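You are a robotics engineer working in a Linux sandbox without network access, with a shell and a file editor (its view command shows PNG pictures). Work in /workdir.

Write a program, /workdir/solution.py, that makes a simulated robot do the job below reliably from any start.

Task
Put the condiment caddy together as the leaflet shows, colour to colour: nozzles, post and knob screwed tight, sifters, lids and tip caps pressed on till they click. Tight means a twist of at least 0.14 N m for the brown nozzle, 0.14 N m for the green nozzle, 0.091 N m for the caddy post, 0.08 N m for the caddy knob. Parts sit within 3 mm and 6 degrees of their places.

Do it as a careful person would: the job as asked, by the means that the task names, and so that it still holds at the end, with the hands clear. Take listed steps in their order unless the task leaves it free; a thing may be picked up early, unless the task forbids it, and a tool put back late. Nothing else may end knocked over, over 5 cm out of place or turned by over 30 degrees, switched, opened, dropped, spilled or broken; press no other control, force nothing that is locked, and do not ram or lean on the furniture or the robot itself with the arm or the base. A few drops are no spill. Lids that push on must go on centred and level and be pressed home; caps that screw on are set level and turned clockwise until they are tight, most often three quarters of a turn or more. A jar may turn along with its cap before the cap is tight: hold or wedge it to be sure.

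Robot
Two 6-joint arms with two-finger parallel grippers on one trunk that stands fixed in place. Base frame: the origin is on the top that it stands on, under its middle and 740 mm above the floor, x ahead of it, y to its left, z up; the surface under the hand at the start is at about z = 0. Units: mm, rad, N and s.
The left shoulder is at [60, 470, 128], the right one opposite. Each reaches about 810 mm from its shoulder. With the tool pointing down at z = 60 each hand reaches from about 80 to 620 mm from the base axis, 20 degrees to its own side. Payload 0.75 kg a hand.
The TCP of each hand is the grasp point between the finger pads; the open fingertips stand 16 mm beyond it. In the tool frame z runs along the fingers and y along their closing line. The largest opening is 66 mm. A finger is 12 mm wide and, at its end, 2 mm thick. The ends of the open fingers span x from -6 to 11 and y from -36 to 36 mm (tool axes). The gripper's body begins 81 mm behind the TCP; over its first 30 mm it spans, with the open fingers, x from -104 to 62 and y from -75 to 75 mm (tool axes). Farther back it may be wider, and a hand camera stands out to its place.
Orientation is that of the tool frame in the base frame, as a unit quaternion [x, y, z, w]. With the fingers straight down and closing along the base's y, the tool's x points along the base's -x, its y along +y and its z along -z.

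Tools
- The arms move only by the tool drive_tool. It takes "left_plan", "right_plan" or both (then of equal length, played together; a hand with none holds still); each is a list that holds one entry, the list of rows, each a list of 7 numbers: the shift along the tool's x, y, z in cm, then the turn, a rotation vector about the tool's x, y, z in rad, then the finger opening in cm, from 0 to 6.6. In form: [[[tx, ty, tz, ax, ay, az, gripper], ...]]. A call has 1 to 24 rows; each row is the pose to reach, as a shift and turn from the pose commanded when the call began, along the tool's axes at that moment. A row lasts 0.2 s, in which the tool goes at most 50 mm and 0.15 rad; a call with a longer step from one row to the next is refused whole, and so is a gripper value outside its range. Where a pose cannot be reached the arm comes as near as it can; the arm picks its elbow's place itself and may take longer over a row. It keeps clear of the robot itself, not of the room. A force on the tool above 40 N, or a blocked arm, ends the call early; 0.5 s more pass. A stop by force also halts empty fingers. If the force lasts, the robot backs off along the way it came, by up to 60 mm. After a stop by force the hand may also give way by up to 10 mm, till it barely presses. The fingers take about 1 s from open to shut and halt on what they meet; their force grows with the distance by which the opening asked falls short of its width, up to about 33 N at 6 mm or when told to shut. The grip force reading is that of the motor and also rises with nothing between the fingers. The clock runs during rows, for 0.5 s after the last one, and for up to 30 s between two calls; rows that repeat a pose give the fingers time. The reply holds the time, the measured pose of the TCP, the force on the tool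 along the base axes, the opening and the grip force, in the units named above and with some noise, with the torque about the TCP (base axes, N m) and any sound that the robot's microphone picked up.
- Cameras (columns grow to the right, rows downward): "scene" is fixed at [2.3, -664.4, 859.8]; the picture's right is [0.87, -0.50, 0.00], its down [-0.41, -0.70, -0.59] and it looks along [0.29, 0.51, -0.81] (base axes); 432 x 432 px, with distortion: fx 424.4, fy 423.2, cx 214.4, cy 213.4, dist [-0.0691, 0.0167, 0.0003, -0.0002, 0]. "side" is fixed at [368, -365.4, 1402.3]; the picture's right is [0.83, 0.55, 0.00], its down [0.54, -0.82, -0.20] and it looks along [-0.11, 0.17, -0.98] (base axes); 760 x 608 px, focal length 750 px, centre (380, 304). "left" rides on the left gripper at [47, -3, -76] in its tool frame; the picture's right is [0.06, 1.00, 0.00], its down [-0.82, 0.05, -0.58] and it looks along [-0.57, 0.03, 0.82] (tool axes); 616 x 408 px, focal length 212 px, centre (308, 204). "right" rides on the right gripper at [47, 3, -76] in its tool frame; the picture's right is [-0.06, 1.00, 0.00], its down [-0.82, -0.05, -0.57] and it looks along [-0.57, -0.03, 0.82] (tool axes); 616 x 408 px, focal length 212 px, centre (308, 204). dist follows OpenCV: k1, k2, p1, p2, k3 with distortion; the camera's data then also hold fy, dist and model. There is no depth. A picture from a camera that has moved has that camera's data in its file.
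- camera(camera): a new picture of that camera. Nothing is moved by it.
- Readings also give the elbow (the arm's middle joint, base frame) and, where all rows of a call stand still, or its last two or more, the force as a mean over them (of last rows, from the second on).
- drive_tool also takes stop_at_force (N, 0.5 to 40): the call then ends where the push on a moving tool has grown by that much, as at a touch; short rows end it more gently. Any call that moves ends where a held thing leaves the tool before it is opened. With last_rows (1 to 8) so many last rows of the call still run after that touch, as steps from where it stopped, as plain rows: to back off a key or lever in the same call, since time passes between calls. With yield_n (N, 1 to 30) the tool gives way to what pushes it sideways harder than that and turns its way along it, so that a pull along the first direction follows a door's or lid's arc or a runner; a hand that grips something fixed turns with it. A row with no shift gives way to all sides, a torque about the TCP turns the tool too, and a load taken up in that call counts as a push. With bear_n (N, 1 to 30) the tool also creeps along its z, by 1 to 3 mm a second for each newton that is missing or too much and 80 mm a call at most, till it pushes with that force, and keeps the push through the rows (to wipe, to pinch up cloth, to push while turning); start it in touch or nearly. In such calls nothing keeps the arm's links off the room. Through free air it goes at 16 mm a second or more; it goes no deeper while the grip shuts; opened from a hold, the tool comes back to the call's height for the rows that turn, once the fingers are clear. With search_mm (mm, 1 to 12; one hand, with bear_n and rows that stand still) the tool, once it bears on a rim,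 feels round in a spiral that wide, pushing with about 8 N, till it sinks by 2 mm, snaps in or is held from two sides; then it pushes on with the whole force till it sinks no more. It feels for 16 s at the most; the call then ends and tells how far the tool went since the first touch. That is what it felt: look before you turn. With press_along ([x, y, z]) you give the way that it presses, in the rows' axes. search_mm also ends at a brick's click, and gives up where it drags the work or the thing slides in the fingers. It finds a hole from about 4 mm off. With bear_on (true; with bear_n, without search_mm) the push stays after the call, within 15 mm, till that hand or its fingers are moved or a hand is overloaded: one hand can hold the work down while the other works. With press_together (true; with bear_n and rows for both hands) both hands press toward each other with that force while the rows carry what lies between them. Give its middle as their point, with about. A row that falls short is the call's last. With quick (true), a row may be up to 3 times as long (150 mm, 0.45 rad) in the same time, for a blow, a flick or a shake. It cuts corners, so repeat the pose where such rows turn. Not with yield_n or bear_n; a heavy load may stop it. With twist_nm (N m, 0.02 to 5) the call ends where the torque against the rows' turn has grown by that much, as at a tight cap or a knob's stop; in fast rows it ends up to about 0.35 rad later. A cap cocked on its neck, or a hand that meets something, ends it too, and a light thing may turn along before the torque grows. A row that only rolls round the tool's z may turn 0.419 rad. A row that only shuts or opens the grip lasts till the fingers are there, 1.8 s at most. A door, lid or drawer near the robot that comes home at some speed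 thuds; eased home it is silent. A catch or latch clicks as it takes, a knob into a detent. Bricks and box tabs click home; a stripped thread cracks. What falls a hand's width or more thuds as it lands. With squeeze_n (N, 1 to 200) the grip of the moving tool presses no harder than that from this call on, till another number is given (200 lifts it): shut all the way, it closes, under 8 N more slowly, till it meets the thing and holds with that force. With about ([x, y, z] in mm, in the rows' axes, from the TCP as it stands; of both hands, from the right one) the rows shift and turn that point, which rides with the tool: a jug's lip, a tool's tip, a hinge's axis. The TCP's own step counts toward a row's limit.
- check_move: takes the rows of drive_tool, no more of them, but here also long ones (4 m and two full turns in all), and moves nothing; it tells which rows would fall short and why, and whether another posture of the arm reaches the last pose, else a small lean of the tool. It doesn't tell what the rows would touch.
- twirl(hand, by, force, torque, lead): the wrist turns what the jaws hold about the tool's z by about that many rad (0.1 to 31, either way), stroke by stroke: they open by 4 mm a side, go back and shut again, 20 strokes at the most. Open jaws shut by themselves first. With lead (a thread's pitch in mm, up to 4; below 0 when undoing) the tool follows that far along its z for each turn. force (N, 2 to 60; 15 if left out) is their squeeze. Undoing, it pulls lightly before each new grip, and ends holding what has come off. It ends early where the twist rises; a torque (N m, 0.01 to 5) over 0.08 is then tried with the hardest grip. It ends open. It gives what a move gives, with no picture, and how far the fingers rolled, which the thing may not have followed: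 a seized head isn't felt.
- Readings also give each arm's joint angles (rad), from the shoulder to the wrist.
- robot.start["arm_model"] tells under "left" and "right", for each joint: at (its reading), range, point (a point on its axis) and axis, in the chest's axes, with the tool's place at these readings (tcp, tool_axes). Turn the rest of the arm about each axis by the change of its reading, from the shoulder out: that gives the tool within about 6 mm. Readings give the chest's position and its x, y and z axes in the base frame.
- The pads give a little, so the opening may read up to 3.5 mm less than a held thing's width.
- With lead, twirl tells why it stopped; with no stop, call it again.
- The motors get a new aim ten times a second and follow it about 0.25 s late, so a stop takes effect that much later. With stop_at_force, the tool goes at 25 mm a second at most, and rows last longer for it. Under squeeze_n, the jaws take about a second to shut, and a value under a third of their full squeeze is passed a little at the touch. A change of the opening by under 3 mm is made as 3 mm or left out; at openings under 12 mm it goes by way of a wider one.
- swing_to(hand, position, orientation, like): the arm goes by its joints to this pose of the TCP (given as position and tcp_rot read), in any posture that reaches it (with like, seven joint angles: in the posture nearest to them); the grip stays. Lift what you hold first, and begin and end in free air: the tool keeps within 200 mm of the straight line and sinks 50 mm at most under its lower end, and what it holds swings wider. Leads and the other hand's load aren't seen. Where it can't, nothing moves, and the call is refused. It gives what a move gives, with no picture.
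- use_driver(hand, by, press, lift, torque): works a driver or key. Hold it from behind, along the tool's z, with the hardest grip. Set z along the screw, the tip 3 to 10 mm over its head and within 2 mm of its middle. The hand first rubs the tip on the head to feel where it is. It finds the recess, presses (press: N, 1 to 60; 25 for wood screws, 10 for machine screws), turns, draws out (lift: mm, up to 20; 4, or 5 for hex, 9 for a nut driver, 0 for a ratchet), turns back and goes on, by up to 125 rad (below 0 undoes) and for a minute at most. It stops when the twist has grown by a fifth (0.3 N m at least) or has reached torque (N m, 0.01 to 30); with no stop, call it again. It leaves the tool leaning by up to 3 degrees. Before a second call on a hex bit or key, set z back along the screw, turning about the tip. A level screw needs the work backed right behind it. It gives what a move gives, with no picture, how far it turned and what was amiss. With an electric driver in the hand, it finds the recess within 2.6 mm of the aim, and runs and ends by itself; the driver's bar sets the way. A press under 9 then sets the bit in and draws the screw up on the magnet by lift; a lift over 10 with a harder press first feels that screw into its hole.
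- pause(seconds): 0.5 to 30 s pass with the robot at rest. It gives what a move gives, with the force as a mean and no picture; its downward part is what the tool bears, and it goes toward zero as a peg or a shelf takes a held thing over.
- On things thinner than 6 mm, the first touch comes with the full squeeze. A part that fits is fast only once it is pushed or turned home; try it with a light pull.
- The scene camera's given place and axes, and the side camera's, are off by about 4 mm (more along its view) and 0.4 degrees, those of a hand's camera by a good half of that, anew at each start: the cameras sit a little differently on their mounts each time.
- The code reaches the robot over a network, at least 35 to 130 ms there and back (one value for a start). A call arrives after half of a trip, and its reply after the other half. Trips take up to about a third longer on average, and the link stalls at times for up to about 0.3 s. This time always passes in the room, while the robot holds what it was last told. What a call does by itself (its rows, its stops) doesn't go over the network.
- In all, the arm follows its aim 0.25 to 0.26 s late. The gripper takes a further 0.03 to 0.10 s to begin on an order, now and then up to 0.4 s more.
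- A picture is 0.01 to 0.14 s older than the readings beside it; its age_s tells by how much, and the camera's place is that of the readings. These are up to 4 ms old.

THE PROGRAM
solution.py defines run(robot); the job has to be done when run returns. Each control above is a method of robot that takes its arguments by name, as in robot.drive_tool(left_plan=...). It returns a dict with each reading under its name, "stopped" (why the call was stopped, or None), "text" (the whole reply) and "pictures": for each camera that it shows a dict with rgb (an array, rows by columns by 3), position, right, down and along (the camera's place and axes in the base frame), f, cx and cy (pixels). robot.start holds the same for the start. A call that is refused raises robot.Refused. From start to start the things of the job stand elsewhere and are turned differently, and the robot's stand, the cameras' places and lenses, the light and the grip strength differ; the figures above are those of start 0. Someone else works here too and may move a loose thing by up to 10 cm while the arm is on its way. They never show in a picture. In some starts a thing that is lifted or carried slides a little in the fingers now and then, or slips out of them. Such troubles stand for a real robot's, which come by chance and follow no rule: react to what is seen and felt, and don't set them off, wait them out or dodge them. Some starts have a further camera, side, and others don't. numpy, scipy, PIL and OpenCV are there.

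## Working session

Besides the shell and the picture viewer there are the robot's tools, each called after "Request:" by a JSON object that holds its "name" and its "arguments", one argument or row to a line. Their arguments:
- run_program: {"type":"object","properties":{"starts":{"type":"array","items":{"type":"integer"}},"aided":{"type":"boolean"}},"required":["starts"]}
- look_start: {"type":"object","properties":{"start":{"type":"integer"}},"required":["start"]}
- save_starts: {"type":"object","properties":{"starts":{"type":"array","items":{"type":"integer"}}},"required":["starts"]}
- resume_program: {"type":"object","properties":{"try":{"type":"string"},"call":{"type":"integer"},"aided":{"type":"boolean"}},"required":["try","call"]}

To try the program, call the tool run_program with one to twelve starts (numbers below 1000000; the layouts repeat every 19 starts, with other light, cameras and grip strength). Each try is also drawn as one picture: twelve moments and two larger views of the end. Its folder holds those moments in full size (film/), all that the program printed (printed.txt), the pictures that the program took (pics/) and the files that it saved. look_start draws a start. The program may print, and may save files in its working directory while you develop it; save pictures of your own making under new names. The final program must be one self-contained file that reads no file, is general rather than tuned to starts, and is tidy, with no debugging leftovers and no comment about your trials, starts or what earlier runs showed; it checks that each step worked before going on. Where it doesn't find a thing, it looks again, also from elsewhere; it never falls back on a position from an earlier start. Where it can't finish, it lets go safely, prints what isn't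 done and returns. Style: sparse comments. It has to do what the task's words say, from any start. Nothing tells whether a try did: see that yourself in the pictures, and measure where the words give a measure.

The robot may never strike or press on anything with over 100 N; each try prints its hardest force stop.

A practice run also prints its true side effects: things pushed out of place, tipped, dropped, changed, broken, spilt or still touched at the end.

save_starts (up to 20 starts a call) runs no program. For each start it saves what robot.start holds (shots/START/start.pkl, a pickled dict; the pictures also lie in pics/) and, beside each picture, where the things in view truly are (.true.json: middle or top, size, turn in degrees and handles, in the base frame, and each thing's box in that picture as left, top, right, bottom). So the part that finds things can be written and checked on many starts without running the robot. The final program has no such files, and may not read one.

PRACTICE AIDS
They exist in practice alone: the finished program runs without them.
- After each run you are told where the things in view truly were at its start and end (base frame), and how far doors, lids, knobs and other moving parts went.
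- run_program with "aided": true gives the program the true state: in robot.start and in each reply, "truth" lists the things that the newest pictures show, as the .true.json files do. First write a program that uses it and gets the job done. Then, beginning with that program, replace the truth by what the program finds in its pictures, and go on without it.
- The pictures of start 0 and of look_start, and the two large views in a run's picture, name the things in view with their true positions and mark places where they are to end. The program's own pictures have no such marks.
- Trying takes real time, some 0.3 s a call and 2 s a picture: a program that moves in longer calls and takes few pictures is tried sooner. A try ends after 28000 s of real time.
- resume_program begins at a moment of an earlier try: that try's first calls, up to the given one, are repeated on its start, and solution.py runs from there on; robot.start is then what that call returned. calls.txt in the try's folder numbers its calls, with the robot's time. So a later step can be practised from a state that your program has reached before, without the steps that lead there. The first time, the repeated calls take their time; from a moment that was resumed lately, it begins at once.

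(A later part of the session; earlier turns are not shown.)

```bash
cd /workdir; cat src/a_base.py src/b_vision.py
```

```text
"""Puts the condiment caddy together as its leaflet shows.

Units are mm, rad and N. The hand cameras track every thing by its outline; one Kalman
filter holds the things' poses together with the errors of the arms' readings.
"""
from collections import namedtuple
from contextlib import suppress
from copy import copy
from functools import partial
from itertools import product

import cv2
import numpy as np
from scipy.spatial.transform import Rotation

EYE = np.eye(3)
UP = EYE[2]
DOWN = np.diag([-1.0, 1.0, -1.0])
TURN = 2 * np.pi


class Trouble(Exception):
    """A step did not work out and may be tried again."""


def rot(w):
    return cv2.Rodrigues(np.asarray(w, float))[0]


def rotvec(R):
    return Rotation.from_matrix(R).as_rotvec()


def norm(v):
    return np.linalg.norm(v, axis=-1)


def unit(v):
    return v / (norm(v)[..., None] + 1e-12)


def heading(a):
    return np.stack([np.cos(a), np.sin(a), 0 * a], -1)


def between(a, b):
    """The smallest rotation that takes direction a to direction b."""
    axis = np.cross(a, b)
    return rot(unit(axis) * np.arctan2(norm(axis), a @ b))


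def spread(xy, z, tilt, yaw=1e-4):
    """The covariance of a pose."""
    return np.diag(np.square([xy, xy, z, tilt, tilt, yaw]))


def tool(yaw, lean=0.0):
    """Fingers down, turned by yaw and leaning about their closing line."""
    return rot(UP * yaw) @ rot([0, -lean, 0]) @ DOWN


# ---------------------------------------------------------------- the things

RINGS = ('red', 'brown', 'green', 'yellow', 'blue', 'grey')
RING_CENTRES = 60 * heading(np.arange(6) * TURN / 6)
BOTTLES = ('shaker', 'cruet')
DECK, RING_TOP = 16.0, 32.0
TRAY_HALF, TRAY_CORNER, TRAY_RIM, TRAY_FLOOR = np.array([118.0, 150.3]), 25.0, 11.1, 4.0

# Outlines as (radius, height), from the foot outward, up and inward.
PROFILES = {name: np.array(points, float) for name, points in {
    'shaker': [(0, 0), (20.7, 0), (20.7, 57.7), (13.5, 57.7), (13.5, 67.6), (11, 68), (11, 20)],
    'cruet': [(0, 0), (20.7, 0), (20.7, 86), (12.5, 99), (11.6, 109.8), (9.2, 110), (9.2, 60)],
    'sifter': [(0, 11.6), (14, 11.6), (14, 0), (20.7, 0), (20.7, 1.5), (17.7, 1.5), (17.7, 13.6), (0, 13.6)],
    'lid': [(0, 17.5), (18.1, 17.5), (18.1, 0), (21, 0), (21, 16.6), (18.2, 20), (0, 20)],
    'nozzle': [(0, 0), (16.9, 0), (16.8, 14.4), (6.3, 14.4), (3, 34.8), (1.3, 35), (1.3, 20)],
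    'tip cap': [(0, 20), (6.8, 20), (6.8, 0), (8.9, 0), (9.2, 20.7), (7.9, 24.9), (0, 25)],
    'post': [(0, 0), (7.5, 0), (7.5, 155), (3, 155), (3, 166.3), (0, 167)],
    'knob': [(0, 0), (11.1, 0), (17.8, 13.8), (17.8, 25.6), (11.1, 32.7), (0, 32.7)],
    'socket': [(12, 0), (12, 35), (9.5, 35), (9.5, 0)],
    'caddy': [(0, 0), (91.8, 0), (91.8, 15.6), (0, 15.6)],
    'stud': [(2.8, 15.6), (2.8, 28), (0, 28)],
    'ring': [(26, 15.6), (26, 32), (22.9, 32), (22.9, 15.6)],
}.items()}

# The tilts, in degrees, at which a fallen thing may come to rest; all others lie level.
TILTS = {'sifter': (104, 180), 'lid': (90, 180), 'nozzle': (90, 124), 'knob': (90, 64, 180)}
# Radii inside and outside of a thing's mouth; a percentile of the brightness inside, and its share that counts as dark.
MOUTHS = {'tip cap': (3, 7.6, 50, 0.62), 'lid': (16.5, 19.5, 25, 0.8), 'sifter': (12.4, 16, 25, 0.8), 'knob': (1.5, 7, 25, 0.7)}

# Up to their shoulders these show what is round them, and their own outline only faintly.
FAINT = ('cruet', 'post')

# Ranges of hue (degrees), saturation and value against the trays' white.
COLOURS = {
    'red': ((-14, 13), (0.26, 2), (0.2, 2)),
    'brown': ((14, 31), (0.22, 2), (0.12, 0.76)),
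    'shiny brown': ((7, 28), (0.065, 0.27), (0.5, 0.92)),
    'wood': ((29, 41), (0.28, 2), (0.35, 2)),
    'yellow': ((42, 62), (0.32, 2), (0.35, 2)),
    'green': ((75, 160), (0.12, 2), (0.12, 2)),
    'blue': ((200, 245), (0.18, 2), (0.15, 2)),
    'grey': ((-99, 399), (-1, 0.17), (0.25, 0.82)),
    'steel': ((-99, 399), (-1, 0.3), (0.2, 2)),
    'white': ((-99, 399), (-1, 0.15), (0.62, 2)),
}

# One finger's outline in the tool frame, its y counted from the pad's face.
FINGER = np.array([(16, 21.2, -24), (8.76, 0.06, 16.76), (-1.23, -0.17, 16.23), (-16.7, 4.25, -24)])


def likeness(rgb, colour):
    """How well white-balanced pixels match a colour, from 0 to 1."""
    hsv = cv2.cvtColor(np.ascontiguousarray(rgb, np.float32), cv2.COLOR_RGB2HSV)
    hsv[..., 0] = (hsv[..., 0] + 60) % 360 - 60
    if colour == 'grey':
        hsv[..., 2] -= 4 * np.clip(rgb[..., 2] - rgb[..., 0] - 0.01, 0, 0.05) * (hsv[..., 2] > 0.6)
    out = 1.0
    for i, ((lo, hi), soft) in enumerate(zip(COLOURS[colour], (4, 0.1, 0.14))):
        out = out * np.clip(0.5 + np.minimum(hsv[..., i] - lo, hi - hsv[..., i]) / soft, 0, 1)
    return np.maximum(out, likeness(rgb, 'shiny brown')) if colour == 'brown' else out


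def turned_edges(profile, eye, step):
    """Points on the edges of a solid of revolution that face an eye.

    Gives places, tangents, outward directions and whether the outline runs there.
    """
    r, z = profile.T
    sides = np.diff(profile, axis=0)
    normals = unit(sides[:, ::-1] * [1, -1])
    out = []
    for j in np.flatnonzero(r[1:-1] > 0) + 1:
        count = int(np.clip(TURN * r[j] / step, 8, 70))
        e = heading(np.arange(count) * TURN / count)
        X = r[j] * e + z[j] * UP
        n1, n2 = (n[0] * e + n[1] * UP for n in normals[j - 1:j + 1])
        f1, f2 = (((eye - X) * n).sum(1) > 0 for n in (n1, n2))
        out.append([a[f1 | f2] for a in (X, np.cross(UP, e), unit(n1 + n2), f1 ^ f2)])
    for j in np.flatnonzero(sides[:, 1] > 0):
        cos = (r[j] + sides[j, 0] / sides[j, 1] * (eye[2] - z[j])) / (norm(eye[:2]) + 1e-9)
        count = min(int(sides[j, 1] / step), 24)
        if abs(cos) < 1 and count:
            t = (np.arange(count)[:, None] + 0.5) / count
            for sign in (-1, 1):
                e = heading(np.arctan2(eye[1], eye[0]) + sign * np.arccos(cos))
                along = sides[j, 0] * e + sides[j, 1] * UP
                out.append([r[j] * e + z[j] * UP + t * along, unit(along) + 0 * t, e + 0 * t, t[:, 0] > 0])
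    return [np.concatenate(a) for a in zip(*out)]


def line_edges(corners, outward, step):
    """The same for straight edges."""
    out = []
    for (a, b), n in zip(corners, outward):
        count = max(int(norm(b - a) / step), 2)
        t = (np.arange(count)[:, None] + 0.5) / count
        out.append([a + t * (b - a), unit(b - a) + 0 * t, n + 0 * t, t[:, 0] > 0])
    return [np.concatenate(a) for a in zip(*out)]


def cuts(profile, X, eye):
    """Which of the lines from points X to the eye cut a solid of revolution."""
    d = eye - X
    (r0, z0), (r1, z1) = profile[:-1].T[:, :, None], profile[1:].T[:, :, None]
    z1 = np.where(z1 == z0, z0 + 0.02, z1)
    slope = (r1 - r0) / (z1 - z0)
    u, v = r0 + slope * (X[:, 2] - z0), slope * d[:, 2]
    a = (d[:, :2] ** 2).sum(1) - v * v
    b = (X[:, :2] * d[:, :2]).sum(1) - u * v
    square = b * b - a * ((X[:, :2] ** 2).sum(1) - u * u)
    root = np.sqrt(np.maximum(square, 0))
    t = np.array([-b - root, -b + root]) / np.where(a == 0, 1e-9, a)
    h = X[:, 2] + t * d[:, 2]
    return ((square > 0) & (t > 0) & (t < 1) & ((h - z0) * (h - z1) <= 0)).any((0, 1))


class Thing:
    """A rigid thing; its pose is in the base frame, or in the tool frame while it is held."""

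    def __init__(self, kind, colour, p=None, R=EYE):
        self.kind, self.colour, self.R = kind, colour, R
        self.p = None if p is None else np.array(p, float)
        self.name = f'{colour} {kind}' if colour in RINGS else kind
        self.hand = self.slot = self.support = None
        self.pieces = [(PROFILES[kind], np.zeros(3), colour)] if kind in PROFILES else []
        self.radius, self.height = PROFILES[kind].max(0) if self.pieces else (norm(TRAY_HALF), TRAY_RIM)
        if kind in FAINT:
            shape = PROFILES[kind]
            self.pieces = [(shape[:3], np.zeros(3), 'faint'), (np.vstack([(0, shape[2, 1] - 2), shape[2:]]), np.zeros(3), colour)]
        if kind == 'caddy':
            self.pieces.append((PROFILES['stud'], np.zeros(3), 'steel'))
            self.pieces += [(PROFILES['ring'], c, name) for c, name in zip(RING_CENTRES, RINGS)]
            self.height = RING_TOP

    @property
    def extent(self):
        return np.hypot(self.radius, self.height / 2)

    def pose(self):
        if self.hand is None:
            return self.p, self.R
        p, R = self.hand.pose()
        return p + R @ self.p, R @ self.R

    def middle(self):
        p, R = self.pose()
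        return p + R[:, 2] * self.height / 2

    def stands(self):
        return self.R[2, 2] > 0.9

    def lies(self):
        return abs(self.R[2, 2]) < 0.7

    def root(self):
        """The thing that this one is fastened to, or itself."""
        return self.support.root() if self.support and self.kind not in BOTTLES else self

    def leeway(self, xy):
        """How a thing may have moved on what it rests on."""
        return spread(xy, 0.1, 0.001, xy / 20 if self.lies() else xy / 90 if self.kind == 'caddy' else 1e-4)

    def edges(self, eye, grain):
        """Edge points in the thing's own frame, an angle apart as an eye sees them, each with its colour."""
        def step(middle):
            return grain * max(norm(eye - middle), 60)

        if self.kind == 'tray':
            ends = [(s * TRAY_HALF[i] * EYE[i] + TRAY_RIM * UP, (TRAY_HALF[1 - i] - TRAY_CORNER) * EYE[1 - i], s * EYE[i])
                    for i in (0, 1) for s in (-1, 1)]
            groups = [(line_edges([(m - h, m + h) for m, h, _ in ends], [e[2] for e in ends], 2 * step(0)), 0, 'white')]
        elif self.kind == 'fingers':
            fingers = self.hand.finger_outlines()
            groups = [(line_edges([f[i:i + 2] for f in fingers for i in range(3)],
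                                  [n for s in (-1, 1) for n in (EYE[0], UP, -s * EYE[1])], step(0)), 0, None)]
        else:
            groups = [(turned_edges(shape, eye - at, step(at + shape[:, 1].mean() * UP)), at, colour)
                      for shape, at, colour in self.pieces]
        rows = [(X + at, T, N, outline, np.full(len(X), colour, object)) for (X, T, N, outline), at, colour in groups]
        return [np.concatenate(a) for a in zip(*rows)]

    def hides(self, X, eye, colours=None, pose=None):
        """Which points lie behind this thing, or behind a piece of it that has their colour."""
        p, R = pose or self.pose()
        line = unit(X - eye)
        offset = p + R[:, 2] * self.height / 2 - eye
        near = norm(offset - (line @ offset)[:, None] * line) < self.extent
        out = np.zeros(len(X), bool)
        for shape, at, colour in self.pieces:
            mine = near if colours is None else near & (colours == colour)
            if mine.any():
                out[mine] |= cuts(shape, (X[mine] - p) @ R - at, (eye - p) @ R - at)
        return out


# ---------------------------------------------------------------- the arms' geometry

AXES = EYE[[2, 1, 1, 0, 1, 0]]
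LINKS = np.array([(0, 0, 0), (59.55, 0, 300), (300, 0, 0), (0, 0, 0), (0, 0, 0), (199.7, 0, 0)])
FLANGE = np.array([(0, 0, 1.0), (0, 1, 0), (-1, 0, 0)])
RANGES = np.array([(-3.05, -1.815, 0.035, -3.05, -1.83, -3.05), (3.05, 1.22, 3.107, 3.05, 2.199, 3.05)])


def forward(q):
    """The tool's pose and the joints' axes and places, from the shoulder."""
    p, R, axes, places = np.zeros(3), EYE, [], []
    for axis, link, angle in zip(AXES, LINKS, q - np.eye(6)[2] * np.pi / 2):
        axes.append(R @ axis)
        places.append(p)
        R = R @ rot(axis * angle)
        p = p + R @ link
    return p, R @ FLANGE, np.array(axes), np.array(places)


def inverse(p, R):
    """Joint angles for a pose, with the elbow up; the arm is stretched if it is too far."""
    wrist = p - LINKS[5, 0] * R[:, 2]
    upper, lower, kink = norm(LINKS[1]), LINKS[2, 0], np.arctan2(LINKS[1, 0], LINKS[1, 2])
    bend = np.arccos(np.clip((wrist @ wrist - upper ** 2 - lower ** 2) / (2 * upper * lower), -1, 1))
    q1 = np.arctan2(wrist[1], wrist[0])
    q2 = np.arctan2(norm(wrist[:2]), wrist[2]) - np.arctan2(lower * np.sin(bend), upper + lower * np.cos(bend)) - kink
    q3 = bend + kink
    W = (rot(UP * q1) @ rot([0, q2 + q3 - np.pi / 2, 0])).T @ R @ FLANGE.T
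    return np.array([q1, q2, q3, np.arctan2(W[1, 0], -W[2, 0]), np.arccos(np.clip(W[0, 0], -1, 1)),
                     np.arctan2(W[0, 1], W[0, 2])])


def refine(q, p, R):
    """Joint angles near q that agree with a pose, whose place is read more finely than they are."""
    at, turned, axes, places = forward(q)
    J = np.c_[np.cross(axes, at - places) / 100, axes].T
    return q + np.linalg.solve(J.T @ J + np.eye(6), J.T @ np.r_[(p - at) / 100, rotvec(R @ turned.T)])


def lags(q):
    """By how much each joint's aim must lead it against gravity, and against friction."""
    p, _, _, places = forward(q)
    far = (norm(places[4, :2]) + norm(p[:2])) / 600 - 1
    return np.array([(0, -11 - 16 * far, -8, 0, 0, 0), (4.5, 8.7 + 5.5 * far, 7.5, 0.3, 0.7, 4)]) / 1000


# ---------------------------------------------------------------- seeing

class Picture:
    """A hand camera's picture, with the joint readings that belong to it."""

    def __init__(self, arm, data):
        self.arm, self.f = arm, data['f']
        self.centre = np.array([data['cx'], data['cy']]) - 0.5
        place, axes = camera_pose(data)
        R = axes @ arm.mount[1].T
        self.q = refine(arm.q, place - R @ arm.mount[0] - arm.shoulder, R)
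        self.rgb = cv2.GaussianBlur(data['rgb'].astype(np.float32), (0, 0), 0.6)
        self.size = np.array(self.rgb.shape[1::-1])
        self.shift = np.zeros(6)
        self.fingers = arm.finger_outlines()
        self.mask()
        self.balance()

    def mask(self):
        """Marks where the fingers leave the view free."""
        self.free = np.ones(self.rgb.shape[:2], np.uint8)
        place, axes = self.arm.camera_in_tool()
        for sign, finger in zip((-1, 1), self.fingers):
            uv = self.pixels((finger - place) @ axes)
            far = [uv[3] + 3 * (uv[3] - uv[2]), (self.centre[0] + sign * 2000, 2000), uv[0] + (sign * 400, 10)]
            cv2.fillPoly(self.free, [np.vstack([uv, far]).round().astype(np.int32)], 0)
        self.free = cv2.erode(self.free, np.ones((7, 7)))

    def balance(self):
        """Scales the colours so that the trays are white and of value 1."""
        rgb = self.rgb[::3, ::3][self.free[::3, ::3] > 0] + 1
        pale = rgb[rgb.min(1) > 0.8 * rgb.max(1)]
        pale = pale[pale.min(1) > 0.8 * np.percentile(rgb.max(1), 70)]
        if len(pale) > 500 and len(self.arm.casts) < 5:
            pale = pale[pale[:, 2] >= np.median(pale[:, 2])]
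            self.arm.casts.append(np.median(pale / pale.mean(1, keepdims=True), 0))
        cast = np.median(self.arm.casts, 0) if self.arm.casts else np.ones(3)
        level = np.percentile((rgb / cast).max(1), 88)
        self.plain = (self.rgb / (cast * level)).astype(np.float32)

    def pose(self):
        p, R = self.arm.pose(self.q)
        place, axes = self.arm.camera_in_tool()
        return p + R @ place + self.shift[:3], rot(self.shift[3:]) @ R @ axes

    def pixels(self, local):
        return self.f * local[..., :2] / np.maximum(local[..., 2:], 1) + self.centre

    def project(self, X):
        eye, axes = self.pose()
        return self.pixels((X - eye) @ axes)

    def shows(self, uv):
        return sample(self.free, uv, cv2.INTER_NEAREST) > 0


def camera_pose(data):
    u, _, v = np.linalg.svd(np.array([data['right'], data['down'], data['along']], float).T)
    return np.array(data['position'], float), u @ v


def sample(image, uv, how=cv2.INTER_LINEAR, outside=0.0):
    grid = np.ascontiguousarray(uv, np.float32)
    out = cv2.remap(image, grid.reshape(-1, 1 if grid.ndim < 3 else grid.shape[-2], 2), None, how, borderValue=outside)
    return out.reshape(grid.shape[:-1] + image.shape[2:])


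SOFT = 0.35


class Edges:
    """The edges that a picture shows near those expected of a thing at a pose."""

    def __init__(self, pic, thing, p, R, others, spread):
        eye, axes = pic.pose()
        X, T, N, outline, colours = thing.edges((eye - p) @ R, 3.2 / pic.f)
        outline &= colours != 'faint'
        X, T, N = p + X @ R.T, T @ R.T, N @ R.T
        local = (X - eye) @ axes
        uv = pic.pixels(local)
        keep = (local[:, 2] > 25) & (uv > 4).all(1) & (uv < pic.size - 5).all(1)
        solids = [(thing, (p, R))] + [(other, other.pose()) for other in others]
        if thing.kind != 'fingers':
            keep &= pic.shows(uv)
            for solid, pose in solids:
                if keep.any():
                    keep[keep] = ~solid.hides((X + 0.25 * N)[keep], eye, pose=pose)
        X, T, N, outline, colours, local, uv = (a[keep] for a in (X, T, N, outline, colours, local, uv))
        self.count, self.uv, self.outline = len(X), uv, outline
        if self.count < 10:
            return
        across = np.cross(T, X - eye)
        across *= np.sign((across * N).sum(1) + 1e-9)[:, None]
        # An outline before a ground of its own colour shows no better than an inner edge.
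        behind = X + 1.5 * unit(across) + 250 * unit(X - eye)
        for solid, pose in solids:
            if any(colour in colours for _, _, colour in solid.pieces):
                outline &= ~solid.hides(behind, eye, colours, pose)
        normal = (across @ axes)[:, :2]
        across *= (pic.f / local[:, 2] / (norm(normal) + 1e-9))[:, None]
        normal = unit(normal)
        # From close by, the outlines' own errors count for more than a pixel.
        unsharp = np.hypot(1, SOFT * pic.f / local[:, 2:])
        self.J = np.c_[across, np.cross(X - p, across)] / unsharp
        spreads = np.sqrt(((self.J @ spread) * self.J).sum(1))
        self.spread = spreads.max()
        reach = np.ceil(np.clip(2.5 * spreads * unsharp[:, 0], 2.2 * unsharp[:, 0], 22).max())
        s = np.arange(-reach - 2.5, reach + 2.6, 0.5)
        line = uv[:, None] + normal[:, None] * s[:, None]
        rgb = sum(sample(pic.plain, line + k * normal[:, None, ::-1] * [1, -1], cv2.INTER_CUBIC) for k in (-1, 0, 1)) / 3
        r, g, b = np.moveaxis(rgb[:, 5:-3] - rgb[:, 3:-5], 2, 0)
        slope = np.sqrt(((r + g + b) / 3) ** 2 + (r - g) ** 2 + ((r + g) / 2 - b) ** 2)
        before, mid, after = slope[:, :-2], slope[:, 1:-1], slope[:, 2:]
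        weight = (mid >= before) * (mid > after) * mid ** 2 / (mid ** 2 + 0.03 ** 2)
        favour = 0.6 + 0.4 * mid / (mid + 0.08)
        weight[~outline] *= 0.7
        for colour in set(colours[outline]) - {None}:
            mine = outline & (colours == colour)
            like = likeness(rgb[mine], colour)
            weight[mine] *= 0.15 + 0.85 * np.maximum(like[:, :-10], like[:, 2:-8])
            favour[mine] *= 1 - 0.5 * like[:, 9:-1]
        place = (s[5:-5] + 0.25 * np.clip((after - before) / np.maximum(2 * mid - before - after, 1e-9), -1, 1)) / unsharp
        best = np.argsort(-weight * favour, 1)[:, :int(2 + reach // 3)]
        self.place, self.weight, self.favour = (np.take_along_axis(a, best, 1) for a in (place, weight * favour, favour))

    def match(self, shifts, blur):
        miss = (shifts @ self.J.T)[..., None] - self.place
        return self.weight / (1 + 0.5 * (miss / blur) ** 2) ** 2

    def settle(self, shift, prior, origin, blurs):
        """Pulls a pose shift onto the edges; gives it with the edges' information on it."""
        for blur in blurs:
            fit = self.match(shift, blur)
            pick = fit.argmax(1)[:, None]
            w, place = np.take_along_axis(fit, pick, 1)[:, 0], np.take_along_axis(self.place, pick, 1)[:, 0]
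            w = w / (0.6 + blur ** 2)
            info, pull = self.J.T @ (self.J * w[:, None]), self.J.T @ (w * place)
            shift = origin + prior @ np.linalg.solve(np.eye(6) + info @ prior, pull - info @ origin)
        return shift, info, pull

    def search(self, prior):
        """The best shift among many that are drawn from the prior."""
        size, axes = np.linalg.eigh(prior)
        draws = DRAWS[:60 if self.spread < 1.5 else None]
        shifts = (draws * np.sqrt(np.maximum(size, 0))) @ axes.T
        blur = max(0.9, self.spread / 4)
        scores = self.match(shifts, blur).max(2).sum(1) - 0.5 * (draws ** 2).sum(1)
        inverse_prior = np.linalg.inv(prior + 1e-9 * np.eye(6))
        tries = [self.settle(shifts[i], prior, np.zeros(6), np.geomspace(blur, 0.6, 6))[0]
                 for i in np.argsort(-scores)[:3 if self.spread < 1.5 else 8]]
        return max(tries, key=lambda x: self.match(x, 0.6).max(1).sum() - 0.5 * x @ inverse_prior @ x)

    def quality(self, shift):
        """How much of the outline is there, and on how many points that rests. Inner edges count where they show."""
        match = (self.match(shift, 0.9) / self.favour).max(1)
        evidence = np.where(self.outline, 1, 0.1 + 0.3 * match).sum()
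        return match @ np.where(self.outline, 1, 0.4) / evidence, evidence


DRAWS = np.random.default_rng(1).normal(size=(900, 6)) * np.linspace(0, 1.3, 900)[:, None] ** 0.25


class World:
    """The filter. Its state: 18 errors for each arm, 6 for the picture in work, 6 for each thing."""

    ARM = np.diag(np.square([0.05] * 6 + [6] * 3 + [0.006] * 3 + [2.5] * 3 + [0.006] * 3))
    PICTURE = slice(36, 42)

    def __init__(self, arms):
        self.arms, self.things, self.lost = arms, [], set()
        self.P = np.zeros((42, 42))
        self.P[:18, :18] = self.P[18:36, 18:36] = self.ARM

    def save(self):
        return self.P.copy(), [arm.errors.copy() for arm in self.arms], [(t, t.p, t.R) for t in self.things]

    def restore(self, saved):
        P, errors, poses = saved
        self.P[:len(P), :len(P)] = P
        for arm, values in zip(self.arms, errors):
            arm.errors = values
        self.things = [thing for thing, _, _ in poses]
        for thing, p, R in poses:
            thing.p, thing.R = p, R

    def forget(self, slot, cov):
        self.P[slot] = 0
        self.P[:, slot] = 0
        self.P[slot, slot] = cov

    def put(self, thing, p, R, cov, hand=None):
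        """Starts tracking a thing anew at a pose."""
        if thing.slot is None:
            thing.slot = slice(len(self.P), len(self.P) + 6)
            self.P = np.pad(self.P, (0, 6))
        if thing not in self.things:
            self.things.append(thing)
        self.lost.discard(thing)
        thing.support = None
        thing.p, thing.R, thing.hand = np.array(p, float), R, hand
        self.forget(thing.slot, cov)

    def mount(self, thing, base, offset, cov):
        """Starts tracking a thing that stands on another, at an offset in that one's frame."""
        self.put(thing, base.p + base.R @ offset, base.R, cov)
        A = carry(thing.p - base.p)
        self.P[thing.slot] = A @ self.P[base.slot]
        self.P[:, thing.slot] = self.P[:, base.slot] @ A.T
        self.P[thing.slot, thing.slot] += cov
        thing.support = base

    def lose(self, thing):
        """Stops tracking a thing. If it was not in a hand, its last place is still kept clear."""
        if thing in self.things:
            self.things.remove(thing)
        if not thing.hand:
            self.lost.add(thing)
        thing.p, thing.R = thing.pose()
        thing.hand = thing.support = None

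    def borne(self, base):
        """A thing and all that stands on it."""
        return [base] + [t for child in self.things if child.support is base for t in self.borne(child)]

    def stir(self, base, cov):
        """Allows for a thing having moved, together with what it bears."""
        A = np.zeros((len(self.P), 6))
        for thing in self.borne(base):
            A[thing.slot] = carry(thing.p - base.p)
        self.P += A @ cov @ A.T

    def gain(self, pic, thing, p):
        """How the state moves a thing at p against a picture's camera."""
        arm = pic.arm
        tip, R = arm.pose(pic.q)
        eye = pic.pose()[0]
        G = np.zeros((6, len(self.P)))

        def rigid(axes, pivot):
            return np.block([[axes, np.cross(axes.T, p - pivot).T], [0 * EYE, axes]])

        G[:, arm.slot.start + 12:arm.slot.stop] = -rigid(R, eye)
        if thing.hand is None:
            axes, places = arm.joints(pic.q)
            G[:, arm.slot.start:arm.slot.start + 6] = -np.c_[np.cross(axes, p - places), axes].T
            G[:, arm.slot.start + 6:arm.slot.start + 12] = -rigid(EYE, arm.shoulder)
            G[:, self.PICTURE] = -rigid(EYE, eye)
        if thing.slot:
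            G[:, thing.slot] = np.eye(6) if thing.hand is None else np.kron(np.eye(2), R)
        return G

    def update(self, pic, G, info, pull):
        PG = self.P @ G.T
        K = PG @ np.linalg.inv(np.eye(len(G)) + info @ G @ PG)
        step = K @ pull
        self.P -= K @ info @ PG.T
        self.P = (self.P + self.P.T) / 2
        pic.shift += step[self.PICTURE]
        for arm in self.arms:
            arm.errors += step[arm.slot]
        for thing in self.things:
            thing.p, thing.R = thing.p + step[thing.slot][:3], rot(step[thing.slot][3:]) @ thing.R

    def pose_in(self, pic, thing):
        """A thing's pose; one in the camera's own hand keeps its place against that camera."""
        if thing.hand is not pic.arm:
            return thing.pose()
        eye, axes = pic.pose()
        place, mount = pic.arm.camera_in_tool()
        R = axes @ mount.T
        return eye + R @ (thing.p - place), R @ thing.R

    def fit(self, pic, thing, p, R, prior):
        """Fits a thing to a picture: quality, number of edge points, shift, information and pull."""
        others = [t for t in self.things if t is not thing and t.pieces]
        edges = Edges(pic, thing, p, R, others, prior)
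        if edges.count < 10:
            return None
        first = edges.search(prior)
        edges = Edges(pic, thing, p + first[:3], rot(first[3:]) @ R, others, 0 * prior)
        if edges.count < 10:
            return None
        shift, info, pull = edges.settle(np.zeros(6), prior, -first, (0.9, 0.7, 0.6, 0.6))
        floor = np.linalg.inv(np.eye(6) + info @ spread(0.12, 0.2, 0.12 / thing.extent, 0.12 / thing.extent))
        return *edges.quality(shift), first + shift, floor @ info, floor @ (pull + info @ first)

    def track(self, pic, thing, least=0.42):
        """Updates the state from one thing; gives how well it was seen, or None if it is not in view."""
        p, R = self.pose_in(pic, thing)
        G = self.gain(pic, thing, p)
        fit = self.fit(pic, thing, p, R, G @ self.P @ G.T)
        if fit is None:
            return None
        quality, count, _, info, pull = fit
        if quality > least + 1.5 / count:
            self.update(pic, G, info, pull)
        return quality if count >= 12 else None

    def follow(self, pic, thing):
        """Tracks a thing, and where it shows poorly, allows for it having been nudged."""
        quality = self.track(pic, thing)
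        if quality is None or quality > 0.45:
            return quality
        saved, place, root = self.save(), thing.p, thing.root()
        self.stir(root, root.leeway(2 if root.support else 5))
        again = self.track(pic, thing, max(quality + 0.08, 0.45))
        if (thing.p != place).any():
            return again
        self.restore(saved)
        return quality

    def begin(self, pic):
        pic.shift[:] = 0
        self.forget(self.PICTURE, spread(0.35, 0.35, 0.0018, 0.0018))

    def observe(self, pic, focus=None):
        """Tracks all things in a picture, the large ones first."""
        self.begin(pic)
        things = [t for t in self.things if not t.hand]
        things.sort(key=lambda t: (t.kind != 'caddy', t.kind != 'tray', np.trace(self.P[t.slot, t.slot])))
        return {t: (self.follow if t is focus or t.kind == 'caddy' else self.track)(pic, t) for t in things}


def carry(lever):
    """How a small rigid motion shows at a point that is a lever away."""
    return np.block([[EYE, np.cross(EYE, lever).T], [0 * EYE, EYE]])
```

```bash
cd /workdir; cat src/c_arm.py src/d_find.py
```

```text
# ---------------------------------------------------------------- moving

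STIFFNESS = np.array([50, 260, 180, 40, 80, 8]) * 1000.0
REACH = 597.0


class Arm:
    """One arm, moved by true poses; it makes up for the errors of its readings and for friction."""

    def __init__(self, robot, side):
        self.robot, self.side = robot, side
        self.sign = 1 if side == 'left' else -1
        self.shoulder = np.array([60.0, 470 * self.sign, 128])
        self.slot = slice(0, 18) if side == 'left' else slice(18, 36)
        self.errors = np.zeros(18)
        self.casts = []
        self.held = None
        self.wall = -600.0
        self.sounds, self.drags = [], [0.05]
        self.opening = 66.0
        self.read(robot.start)
        p, R = forward(self.q)[:2]
        place, axes = camera_pose(robot.start['pictures'][side])
        self.mount = (place - self.shoulder - p) @ R, R.T @ axes
        # For each joint: what its aim's lead lacks, and a factor on its friction.
        self.play = np.c_[np.zeros(6), np.ones(6)]
        self.doubt = np.array([np.diag([0.003 ** 2, 0.2 ** 2])] * 6)
        self.rebase()

    def read(self, reply):
        self.reply = reply
        R = Rotation.from_quat(reply[self.side + '_tcp_rot']).as_matrix()
        angles = np.delete(reply[self.side + '_joint angles'], 2) * [-self.sign, 1, 1, -self.sign, 1, -self.sign]
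        self.q = refine(angles, np.array(reply[self.side + '_position']) - self.shoulder, R)
        self.width = reply[self.side + '_gripper_width']
        self.force = np.array(reply.get(self.side + '_mean force', reply[self.side + '_force']))
        self.twist = reply[self.side + '_wrist_torque'][2]
        self.sounds += [text for text in reply['text'].splitlines() if text.startswith('heard')]

    def pose(self, q=None):
        p, R = forward((self.q if q is None else q) + self.errors[:6])[:2]
        base = rot(self.errors[9:12])
        return self.shoulder + self.errors[6:9] + base @ p, base @ R

    def joints(self, q):
        axes, places = forward(q + self.errors[:6])[2:]
        base = rot(self.errors[9:12])
        return axes @ base.T, self.shoulder + self.errors[6:9] + places @ base.T

    def camera_in_tool(self):
        return self.mount[0] + self.errors[12:15], rot(self.errors[15:]) @ self.mount[1]

    def finger_outlines(self):
        return [(FINGER + [0, self.width / 2, 0]) * [1, sign, 1] for sign in (-1, 1)]

    def solve(self, p, R):
        """The readings at which the tool truly has a pose."""
        base = rot(self.errors[9:12])
        return inverse((p - self.shoulder - self.errors[6:9]) @ base, base.T @ R) - self.errors[:6]

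    def reaches(self, q, slack=0.0):
        """Whether readings lie within the joints' ranges, clear of a straight elbow or wrist and of the wall."""
        bend, wrist = q[2] + min(self.errors[2], 0), q[4] + min(self.errors[4], 0)
        inside = np.minimum(q - RANGES[0], RANGES[1] - q).min()
        elbow = self.shoulder[1] + (LINKS[1] @ [np.cos(q[1]), 0, np.sin(q[1])]) * np.sin(q[0])
        return bool(min(inside - 0.05, (bend - 0.42) / 3, wrist - 0.25, (elbow - self.wall - 110) / 200) > -slack)

    def spare(self, p):
        """How much farther than some places the arm reaches with its fingers down."""
        return REACH - norm(p + LINKS[5, 0] * UP - self.shoulder - self.errors[6:9])

    def nearest(self, p, R):
        """A pose's place, drawn toward the shoulder or away from it till the arm reaches it."""
        out = (p - self.shoulder) * [1, 1, 0]
        for shift in np.arange(0, 200, 4.0) * np.sign(300 - norm(out)):
            if self.reaches(self.solve(p + shift * unit(out), R)):
                return p + shift * unit(out)
        return None

    def route(self, poses, speed=30.0, start=None):
        """Readings along straight lines through poses, a row apart."""
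        p0, R0 = start or self.pose()
        q0 = self.solve(p0, R0)
        out = []
        for p, R in poses:
            q = self.solve(p, R)
            # The roll is split off so that the wrist goes the way that its range allows.
            roll = q[5] - q0[5] - (q[0] - q0[0])
            rest = rotvec(R @ (R0 @ rot(UP * roll)).T)
            count = int(max(norm(p - p0) / speed, (abs(roll) + norm(rest)) / 0.125, abs(q - q0)[:3].max() / 0.15)) + 1
            for t in np.arange(1, count + 1) / count:
                out.append(self.solve(p0 + t * (p - p0), rot(t * rest) @ R0 @ rot(UP * t * roll)))
            p0, R0, q0 = p, R, q
        return np.array(out)

    def send(self, aims, **options):
        """Commands a list of joint aims, in as few calls as the rows' limits allow."""
        poses = [forward(self.aim)[:2]]
        steps = []
        for last, aim in zip([self.aim] + list(aims), aims):
            p, R = forward(aim)[:2]
            turn = max(norm(rotvec(R.T @ poses[-1][1])), abs(aim - last)[5] - abs(aim - last)[0])
            count = int(max(norm(p - poses[-1][0]) / 47, turn / (0.143 if (aim - last)[:5].any() else 0.41))) + 1
            steps += [last + (aim - last) * (k + 1) / count for k in range(count)]
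            poses += [forward(q)[:2] for q in steps[-count:]]
        for first in range(0, len(steps), 24):
            p0, R0 = poses[first]
            rows = [[*((p - p0) @ R0 / 10).tolist(), *rotvec(R0.T @ R).tolist(), self.opening / 10]
                    for p, R in poses[first + 1:first + 25]]
            try:
                self.read(self.robot.drive_tool(**{self.side + '_plan': [rows]}, **options))
            except self.robot.Refused as refusal:
                raise Trouble(f'a move was refused: {refusal}') from refusal
            self.aim = steps[first + len(rows) - 1]
            if self.reply['stopped']:
                self.rebase()
                return False
        return True

    def lead(self, q, ways=0):
        """The aim with which the arm comes to rest at q, its joints coming from these ways."""
        sag, friction = lags(q)
        return q + sag + self.play[:, 0] + ways * friction * self.play[:, 1]

    def rebase(self):
        """The commanded pose is not known exactly at the start and after a stop."""
        self.aim = self.lead(self.q)
        self.doubt[:, 0, 0] += 0.005 ** 2

    def leads(self, route):
        """Aims for a route, each joint led through its play; and the way that each joint went last."""
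        aim, last, ways, aims = self.aim, self.q, np.zeros(6), []
        for q in route:
            moving = abs(q - last) > [0.0008, 0.0008, 0.001, 0.0015, 0.0015, 0.004]
            ways = np.where(moving, np.sign(q - last), ways)
            aim = np.where(moving, self.lead(q, ways), aim)
            last = np.where(moving, q, last)
            aims.append(aim)
        return aims, ways

    def learn(self, before, ways):
        """Learns each joint's play from where it came to rest in free air."""
        miss = np.clip(self.aim - self.lead(self.q, ways), -0.012, 0.012)
        for i in np.flatnonzero(ways):
            self.doubt[i] += np.diag([(0.003 * abs(self.q - before).max()) ** 2 + 0.0006 ** 2, 0.01 ** 2])
            h = np.array([1, ways[i] * lags(self.q)[1, i]])
            k = self.doubt[i] @ h / (h @ self.doubt[i] @ h + 0.003 ** 2)
            self.play[i] += k * miss[i]
            self.doubt[i] -= np.outer(k, h @ self.doubt[i])
        self.play[:, 1] = np.clip(self.play[:, 1], 0.5, 2)

    def move(self, poses, speed=30.0, within=None):
        """Goes through poses in free air, and corrects the last one till it is within some mm."""
        p, R = poses[-1]
        for _ in range(4):
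            route = self.route(poses, speed)
            if len(route) > 1 and abs(route[-1] - route[-2]).max() > 0.02:
                route = np.insert(route, -1, 0.8 * route[-1] + 0.2 * route[-2], 0)
            before = self.q
            aims, ways = self.leads(route)
            if not self.send(aims):
                raise Trouble(f'the {self.side} arm was stopped: {self.reply["stopped"]}')
            at, turned = self.pose()
            if self.force[2] > 10 and at[2] > p[2]:
                return
            self.learn(before, ways)
            if within is None or (norm((at - p) * [1, 1, 0.5]) < within and norm(rotvec(turned.T @ R)) < 0.012 * within):
                return
            poses = [(p, R)]

    def springs(self, force):
        """The lead of the joints' aims with which the tool pushes with a force."""
        axes, places = self.joints(self.q)
        return np.cross(axes, self.pose()[0] - places) @ force / STIFFNESS

    def relax(self):
        self.send([self.lead(self.q)] * 2)

    def push(self, force):
        """Bears down with a force on what the tool has met."""
        rest, lead = np.r_[self.lead(self.q)[:5], self.aim[5]], 0.9 * force
        for _ in range(4):
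            if abs(self.force[2] - force) < 1.5 + force / 40:
                break
            if not self.send([rest + self.springs(-lead * UP)] * 3):
                break
            lead = np.clip(lead + 0.9 * (force - self.force[2]), 0, force + 10)

    def roll(self, angle, pace=0.4, **options):
        """Turns the last joint alone, clockwise from above; tells whether it went all the way."""
        count = int(abs(angle) / pace - 1e-6) + 1
        return self.send(self.aim + np.outer(np.arange(1, count + 1) * angle / count, np.eye(6)[5]), **options)

    def clicked(self):
        return any(word in sound for sound in self.sounds for word in ('snap', 'click'))

    def grip(self, opening):
        self.opening = float(np.clip(opening, 0, 66))
        self.send([self.aim] * 2)

    def snap(self):
        pic = Picture(self, self.robot.camera(camera=self.side)['pictures'][self.side])
        self.q = pic.q
        return pic


# ---------------------------------------------------------------- finding

def ground(x0, x1, y0, y1, z, step):
    x, y = np.meshgrid(np.arange(x0, x1, step), np.arange(y0, y1, step), indexing='ij')
    return np.dstack([x, y, 0 * x + z])


def band(distance, lo, hi):
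    inside = (distance >= lo) & (distance <= hi)
    return inside / inside.sum()


def correlate(image, kernel):
    return cv2.filter2D(image.astype(np.float32), -1, kernel.astype(np.float32), borderType=cv2.BORDER_CONSTANT)


def find_caddy(world, pic, caddy):
    """Finds the caddy by its coloured rings or what stands in them, even if the camera's pose is far off."""
    grid = ground(60, 600, -400, 400, 0, 2.0)
    r = norm(ground(-44, 45, -44, 45, 0, 2.0))
    rings = [i for i, name in enumerate(RINGS) if name not in ('brown', 'grey')]
    maps, layers = [], []
    for i in rings:
        tops = [t.p[2] + 0.85 * t.height for t in world.borne(caddy) if t.colour == RINGS[i] and t.radius > 20]
        z = max(tops, default=30)
        uv = pic.project(grid + z * UP)
        like = likeness(sample(pic.plain, uv), RINGS[i]) * pic.shows(uv)
        kernels = [band(r, 12 * k, 19 * k) - band(r, 24 * k, 30 * k) if tops else
                   band(r, 21 * k, 26 * k) - band(r, 0, 11 * k) - band(r, 33 * k, 38 * k) for k in (0.87, 1, 1.13)]
        maps.append(np.max([correlate(like, kernel) for kernel in kernels], 0))
        layers.append((RING_CENTRES[i] + z * UP, uv))
    wide = [cv2.dilate(np.clip(m, 0, 0.6), np.ones((7, 7))) + m / 20 for m in maps]
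    best = (0,)
    for yaw in np.arange(0, TURN, 0.08):
        for k in (0.87, 1, 1.13):
            cells = (k * RING_CENTRES[rings] @ rot(UP * yaw).T / 2)[:, :2].round().astype(int)
            total = sum(np.roll(m, -c, (0, 1)) for m, c in zip(wide, cells))
            if total.max() > best[0]:
                best = total.max(), yaw, np.array(np.unravel_index(total.argmax(), total.shape)), cells
    if best[0] < 1.6:
        return False
    _, yaw, middle, cells = best
    marks = []
    for (local, uv), m, (a, b) in zip(layers, maps, np.maximum(middle + cells - 5, 0)):
        window = m[a:a + 11, b:b + 11]
        if window.size and window.max() > 0.3:
            marks.append((local, uv[a:a + 11, b:b + 11].reshape(-1, 2)[window.argmax()]))
    if len(marks) < 3:
        return False
    saved = world.save()
    if caddy in world.things:
        world.stir(caddy, spread(60, 0.01, 1e-5, 0.3))
    else:
        world.put(caddy, grid[tuple(middle)], rot(UP * yaw), spread(60, 0.05, 3e-4, 0.3))
    filled = len(world.borne(caddy)) > 1
    world.begin(pic)
    for noise in (12, 7, 5) if filled else (12, 5, 2):
        J, miss = [], []
        for local, seen in marks:
            X = caddy.p + caddy.R @ local
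            J.append(np.transpose(pic.project(X + EYE) - pic.project(X)) @ carry(X - caddy.p)[:3] / noise)
            miss.append((seen - pic.project(X)) / noise)
        J = np.vstack(J)
        world.update(pic, world.gain(pic, caddy, caddy.p), J.T @ J, J.T @ np.concatenate(miss))
    if (world.track(pic, caddy) or 0) > (0.44 if filled else 0.55):
        return True
    world.restore(saved)
    return False


def find_tray(pics, sign):
    """The pose of a tray on one side: a white oblong on a top that isn't white."""
    grid = ground(-100, 760, -800, 800, 9, 4.0)
    total, seen = 0, 0
    for pic in pics:
        uv = pic.project(grid)
        rgb = sample(pic.plain, uv)
        shown = pic.shows(uv) & (norm(grid - pic.pose()[0]) < 640) & (rgb.max(2) > 0.25)
        total = total + shown * (2 * likeness(rgb, 'white') - 1)
        seen = seen + shown
    white = total / np.maximum(seen, 1)
    best = 0.42, None
    for yaw in np.arange(-TURN / 4, TURN / 4, TURN / 72):
        d = tray_distance(ground(-208, 209, -208, 209, 0, 4.0) @ rot(UP * yaw))
        scores = correlate(white, (band(d, -14, 0) - band(d, 0, 14) + band(d, -999, 0)) / 3)
        scores[(sign * grid[..., 1] < 0) | (grid[..., 0] > 480)] = 0
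        if scores.max() > best[0]:
            best = scores.max(), (grid.reshape(-1, 3)[scores.argmax()] * [1, 1, 0], rot(UP * yaw))
    return best[1]


def tray_distance(local):
    """Signed distance to a tray's outline, for points in its frame."""
    d = abs(local[..., :2]) - TRAY_HALF + TRAY_CORNER
    return norm(np.maximum(d, 0)) + np.minimum(d.max(-1), 0) - TRAY_CORNER


def floor_at(world, X):
    """The height of what a loose thing would lie on."""
    z = np.zeros(X.shape[:-1])
    for thing in world.things:
        if thing.kind == 'tray':
            z = np.where(tray_distance((X - thing.p) @ thing.R) < 0, TRAY_FLOOR, z)
        elif thing.kind == 'caddy':
            z = np.where(norm((X - thing.p)[..., :2]) < thing.radius, DECK, z)
    return z


def unexplained(world, pic, colour):
    """A picture's likeness to a colour, and where it shows neither fingers nor a known part."""
    free = pic.free.copy()
    e = heading(np.arange(20) * TURN / 20)
    eye, axes = pic.pose()
    for thing in world.things:
        p, R = thing.pose()
        for shape, at, tint in thing.pieces:
            if (thing.kind != 'caddy' or tint == colour or tint == 'steel') and (p - eye) @ axes[:, 2] > 10:
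                circles = [pic.project(p + (at + (r + 0.7) * e + z * UP) @ R.T).clip(-3000, 3000) for r, z in shape if r > 0]
                for pair in zip(circles, circles[1:]):
                    cv2.fillConvexPoly(free, cv2.convexHull(np.vstack(pair).round().astype(np.int32)), 0)
    if colour == 'steel':
        # The trays' rims are pale bars as well.
        uv = np.dstack(np.meshgrid(*map(np.arange, pic.size))) - pic.centre
        rays = np.dstack([uv / pic.f, np.ones(free.shape)]) @ axes.T
        X = eye + rays * (0.7 * TRAY_RIM - eye[2]) / np.minimum(rays[..., 2:], -1e-3)
        for tray in Room(world).trays:
            free[abs(tray_distance((X - tray.p) @ tray.R) + 4) < 7] = 0
    return likeness(pic.plain, colour), free


def posture(thing, tilt, yaw):
    """A thing's axes and its middle's height when it rests at a tilt."""
    (r, z), tilt = PROFILES[thing.kind].T, np.radians(tilt)
    return rot(UP * yaw) @ rot([0, tilt, 0]), (r * np.sin(tilt) - (z - thing.height / 2) * np.cos(tilt)).max()


def postures(thing, fallen):
    tilts = [0, *TILTS.get(thing.kind, [90])] if fallen or thing.kind == 'tip cap' else [0]
    yaws = np.linspace(0, TURN, 12 * int(thing.height / 45 + 1), endpoint=False)
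    return [posture(thing, tilt, yaw) for tilt in tilts for yaw in (yaws if tilt % 180 else [0])]


def flipped(thing, p, R):
    return p + thing.height * R[:, 2], R * [1, -1, -1]


def resting(thing, R, xy):
    """How far a thing may be from where it was found; one that lies may be propped up on a rim."""
    if abs(R[2, 2]) > 0.7:
        return spread(xy, 0.3, 0.002)
    if thing.kind == 'tip cap':
        return spread(xy, 0.3, 0.002, 0.15)
    A, along = carry(-R[:, 2] * thing.height / 2), np.r_[R[:, 2] * thing.height / 20, 0, 0, 0]
    return A @ (spread(xy, 1.5, 0.05, 0.04 + 4 / thing.height) + np.outer(along, along)) @ A.T


def outline_scores(pics, maps, thing, R, middles):
    """How well a thing's outline parts its colour from other colours, at many places."""
    total, count = np.zeros((2, len(middles), 2))
    step = 5.5 if R[2, 2] < 0.7 and thing.height > 50 else 3
    blocks = np.unique((middles[:, :2] // 48).astype(int), axis=0, return_inverse=True)[1].ravel()
    for block in range(blocks.max() + 1):
        mine = blocks == block
        feet = middles[mine] - R[:, 2] * thing.height / 2
        for pic, (like, free) in zip(pics, maps):
            if norm(pic.pose()[0] - feet.mean(0)) > 480 or not pic.shows(pic.project(middles[mine])).any():
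                continue
            eye = (pic.pose()[0] - feet.mean(0)) @ R
            X, T, N, outline, _ = thing.edges(eye, thing.extent / 4 / norm(eye))
            across = unit(np.cross(T, X - eye))
            across *= np.sign((across * N).sum(1))[:, None]
            far, left = X + 3 * across, across @ np.cross(UP, eye) > 0
            keep = outline & ~cuts(PROFILES[thing.kind], far + 300 * unit(far - eye), eye)
            inner, outer = (pic.project(feet[:, None] + (X + k * across)[keep] @ R.T) for k in (0.5 - step, step))
            known, beside = (sample(free, uv, cv2.INTER_NEAREST) for uv in (inner, outer))
            weight = 1 / (keep.sum() + 1)
            contrast = np.minimum(norm(sample(pic.plain, inner) - sample(pic.plain, outer)) / 0.25, 1)
            inside = sample(like, inner)
            drop = inside * contrast if thing.colour in ('steel', 'wood') else inside - sample(like, outer)
            # A rim or a paper's edge passes for one side of the post, but not for both.
            sides = np.c_[left, ~left][keep] if thing.kind == 'post' else np.full((keep.sum(), 2), 0.5)
            total[mine] += weight * (known * np.where(beside, (drop + inside * contrast) / 2, 0.4 * inside)) @ sides
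            count[mine] += weight * known @ sides
    return (total / (count + 0.25)).min(1)


def holes(pics, thing, p, R):
    """How spotted the top of a thing is."""
    X = p + (np.vstack([r * heading(np.arange(24) * TURN / 24) for r in (4, 7, 9, 11)]) + thing.height * UP) @ R.T
    marks = []
    for pic in pics:
        uv = pic.project(X)
        if pic.shows(uv).all():
            value = sample(pic.plain, uv).max(1)
            marks.append(1 - np.percentile(value, 6) / np.percentile(value, 60))
    return np.median(marks) if marks else 0.15


def turned_round(world, pic, thing):
    """Whether a thing is the other way round, by its outline and by the darkness in its mouth."""
    ends = [(thing.p, thing.R), flipped(thing, thing.p, thing.R)]
    fits = [world.fit(pic, thing, *end, thing.leeway(1.5)) for end in ends]
    if not all(fits) or fits[1][0] < 0.42:
        return False
    inside, outside, percentile, dark = MOUTHS[thing.kind]
    facing = unit(pic.pose()[0] - thing.middle()) @ thing.R[:, 2]
    circle = heading(np.arange(16) * TURN / 16) @ thing.R.T
    hole, rim = (sample(pic.plain, pic.project(ends[int(facing > 0)][0] + r * circle)).sum(1) for r in (inside, outside))
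    hollow = np.clip((dark - np.percentile(hole, percentile) / (np.median(rim) + 1e-3)) / (0.66 - 0.66 * dark), -1, 1)
    DBG[:] = fits[0][0], fits[1][0], facing, np.percentile(hole, percentile) / (np.median(rim) + 1e-3)
    return fits[1][0] - fits[0][0] + 0.08 * facing * hollow > 0.02


DBG = []
def candidates(world, pics, thing, grid, fallen=False):
    """Where a thing may be, as (score, p, R), the best first."""
    maps = [unexplained(world, pic, thing.colour) for pic in pics]
    peaks, kept = [], {}
    for R, lift in postures(thing, fallen):
        if lift not in kept:
            middles = grid + lift * UP
            if abs(R[2, 2]) < 0.7 and thing.height > 50:
                middles[grid[:, 2] == DECK, 2] += RING_TOP - DECK
                middles = middles[middles[:, 0] < Room(world).back - 15]
            core = 0.6 * min(thing.radius, lift) * np.vstack([EYE, -EYE[:2]])
            total, count = 0, 0.3
            for pic, (like, free) in zip(pics, maps):
                uv = pic.project(middles[:, None] + core)
                known = sample(free, uv, cv2.INTER_NEAREST) * (norm(middles - pic.pose()[0]) < 480)[:, None]
                total, count = total + (known * sample(like, uv)).mean(1), count + known.mean(1)
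            kept[lift] = middles[total / count > (0.2 if thing.colour == 'steel' else 0.4)]
        middles = kept[lift]
        scores = outline_scores(pics, maps, thing, R, middles) if len(middles) else np.zeros(1)
        for _ in range(3):
            i = scores.argmax()
            if scores[i] > 0.15:
                peaks.append((scores[i], middles[i] - R[:, 2] * thing.height / 2, R))
                scores[norm(middles - middles[i]) < thing.radius] = 0
    peaks.sort(key=lambda peak: -peak[0])
    out, peaks = [], peaks[:3 if len(kept) == 1 else 7]
    if thing.kind == 'post':
        peaks = peaks[:5] + [(score, *flipped(thing, p, R)) for score, p, R in peaks[:3] if R[2, 2] < 0.7]
    for score, p, R in peaks:
        if score < 0.6 * peaks[0][0]:
            continue
        fits = [fit for fit in (world.fit(pic, thing, p, R, resting(thing, R, 2)) for pic in pics) if fit]
        quality = sum(fit[0] * fit[1] for fit in fits) / (sum(fit[1] for fit in fits) + 10)
        score = 0.6 * quality + 0.4 * score
        if thing.kind in ('lid', 'sifter') and R[2, 2] > 0.7:
            spotted = np.clip((holes(pics, thing, p, R) - 0.08) / 0.14, 0, 1)
            score -= 0.25 * (spotted if thing.kind == 'lid' else 1 - spotted)
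        out.append((score, p, R))
    return sorted(out, key=lambda c: -c[0])
```

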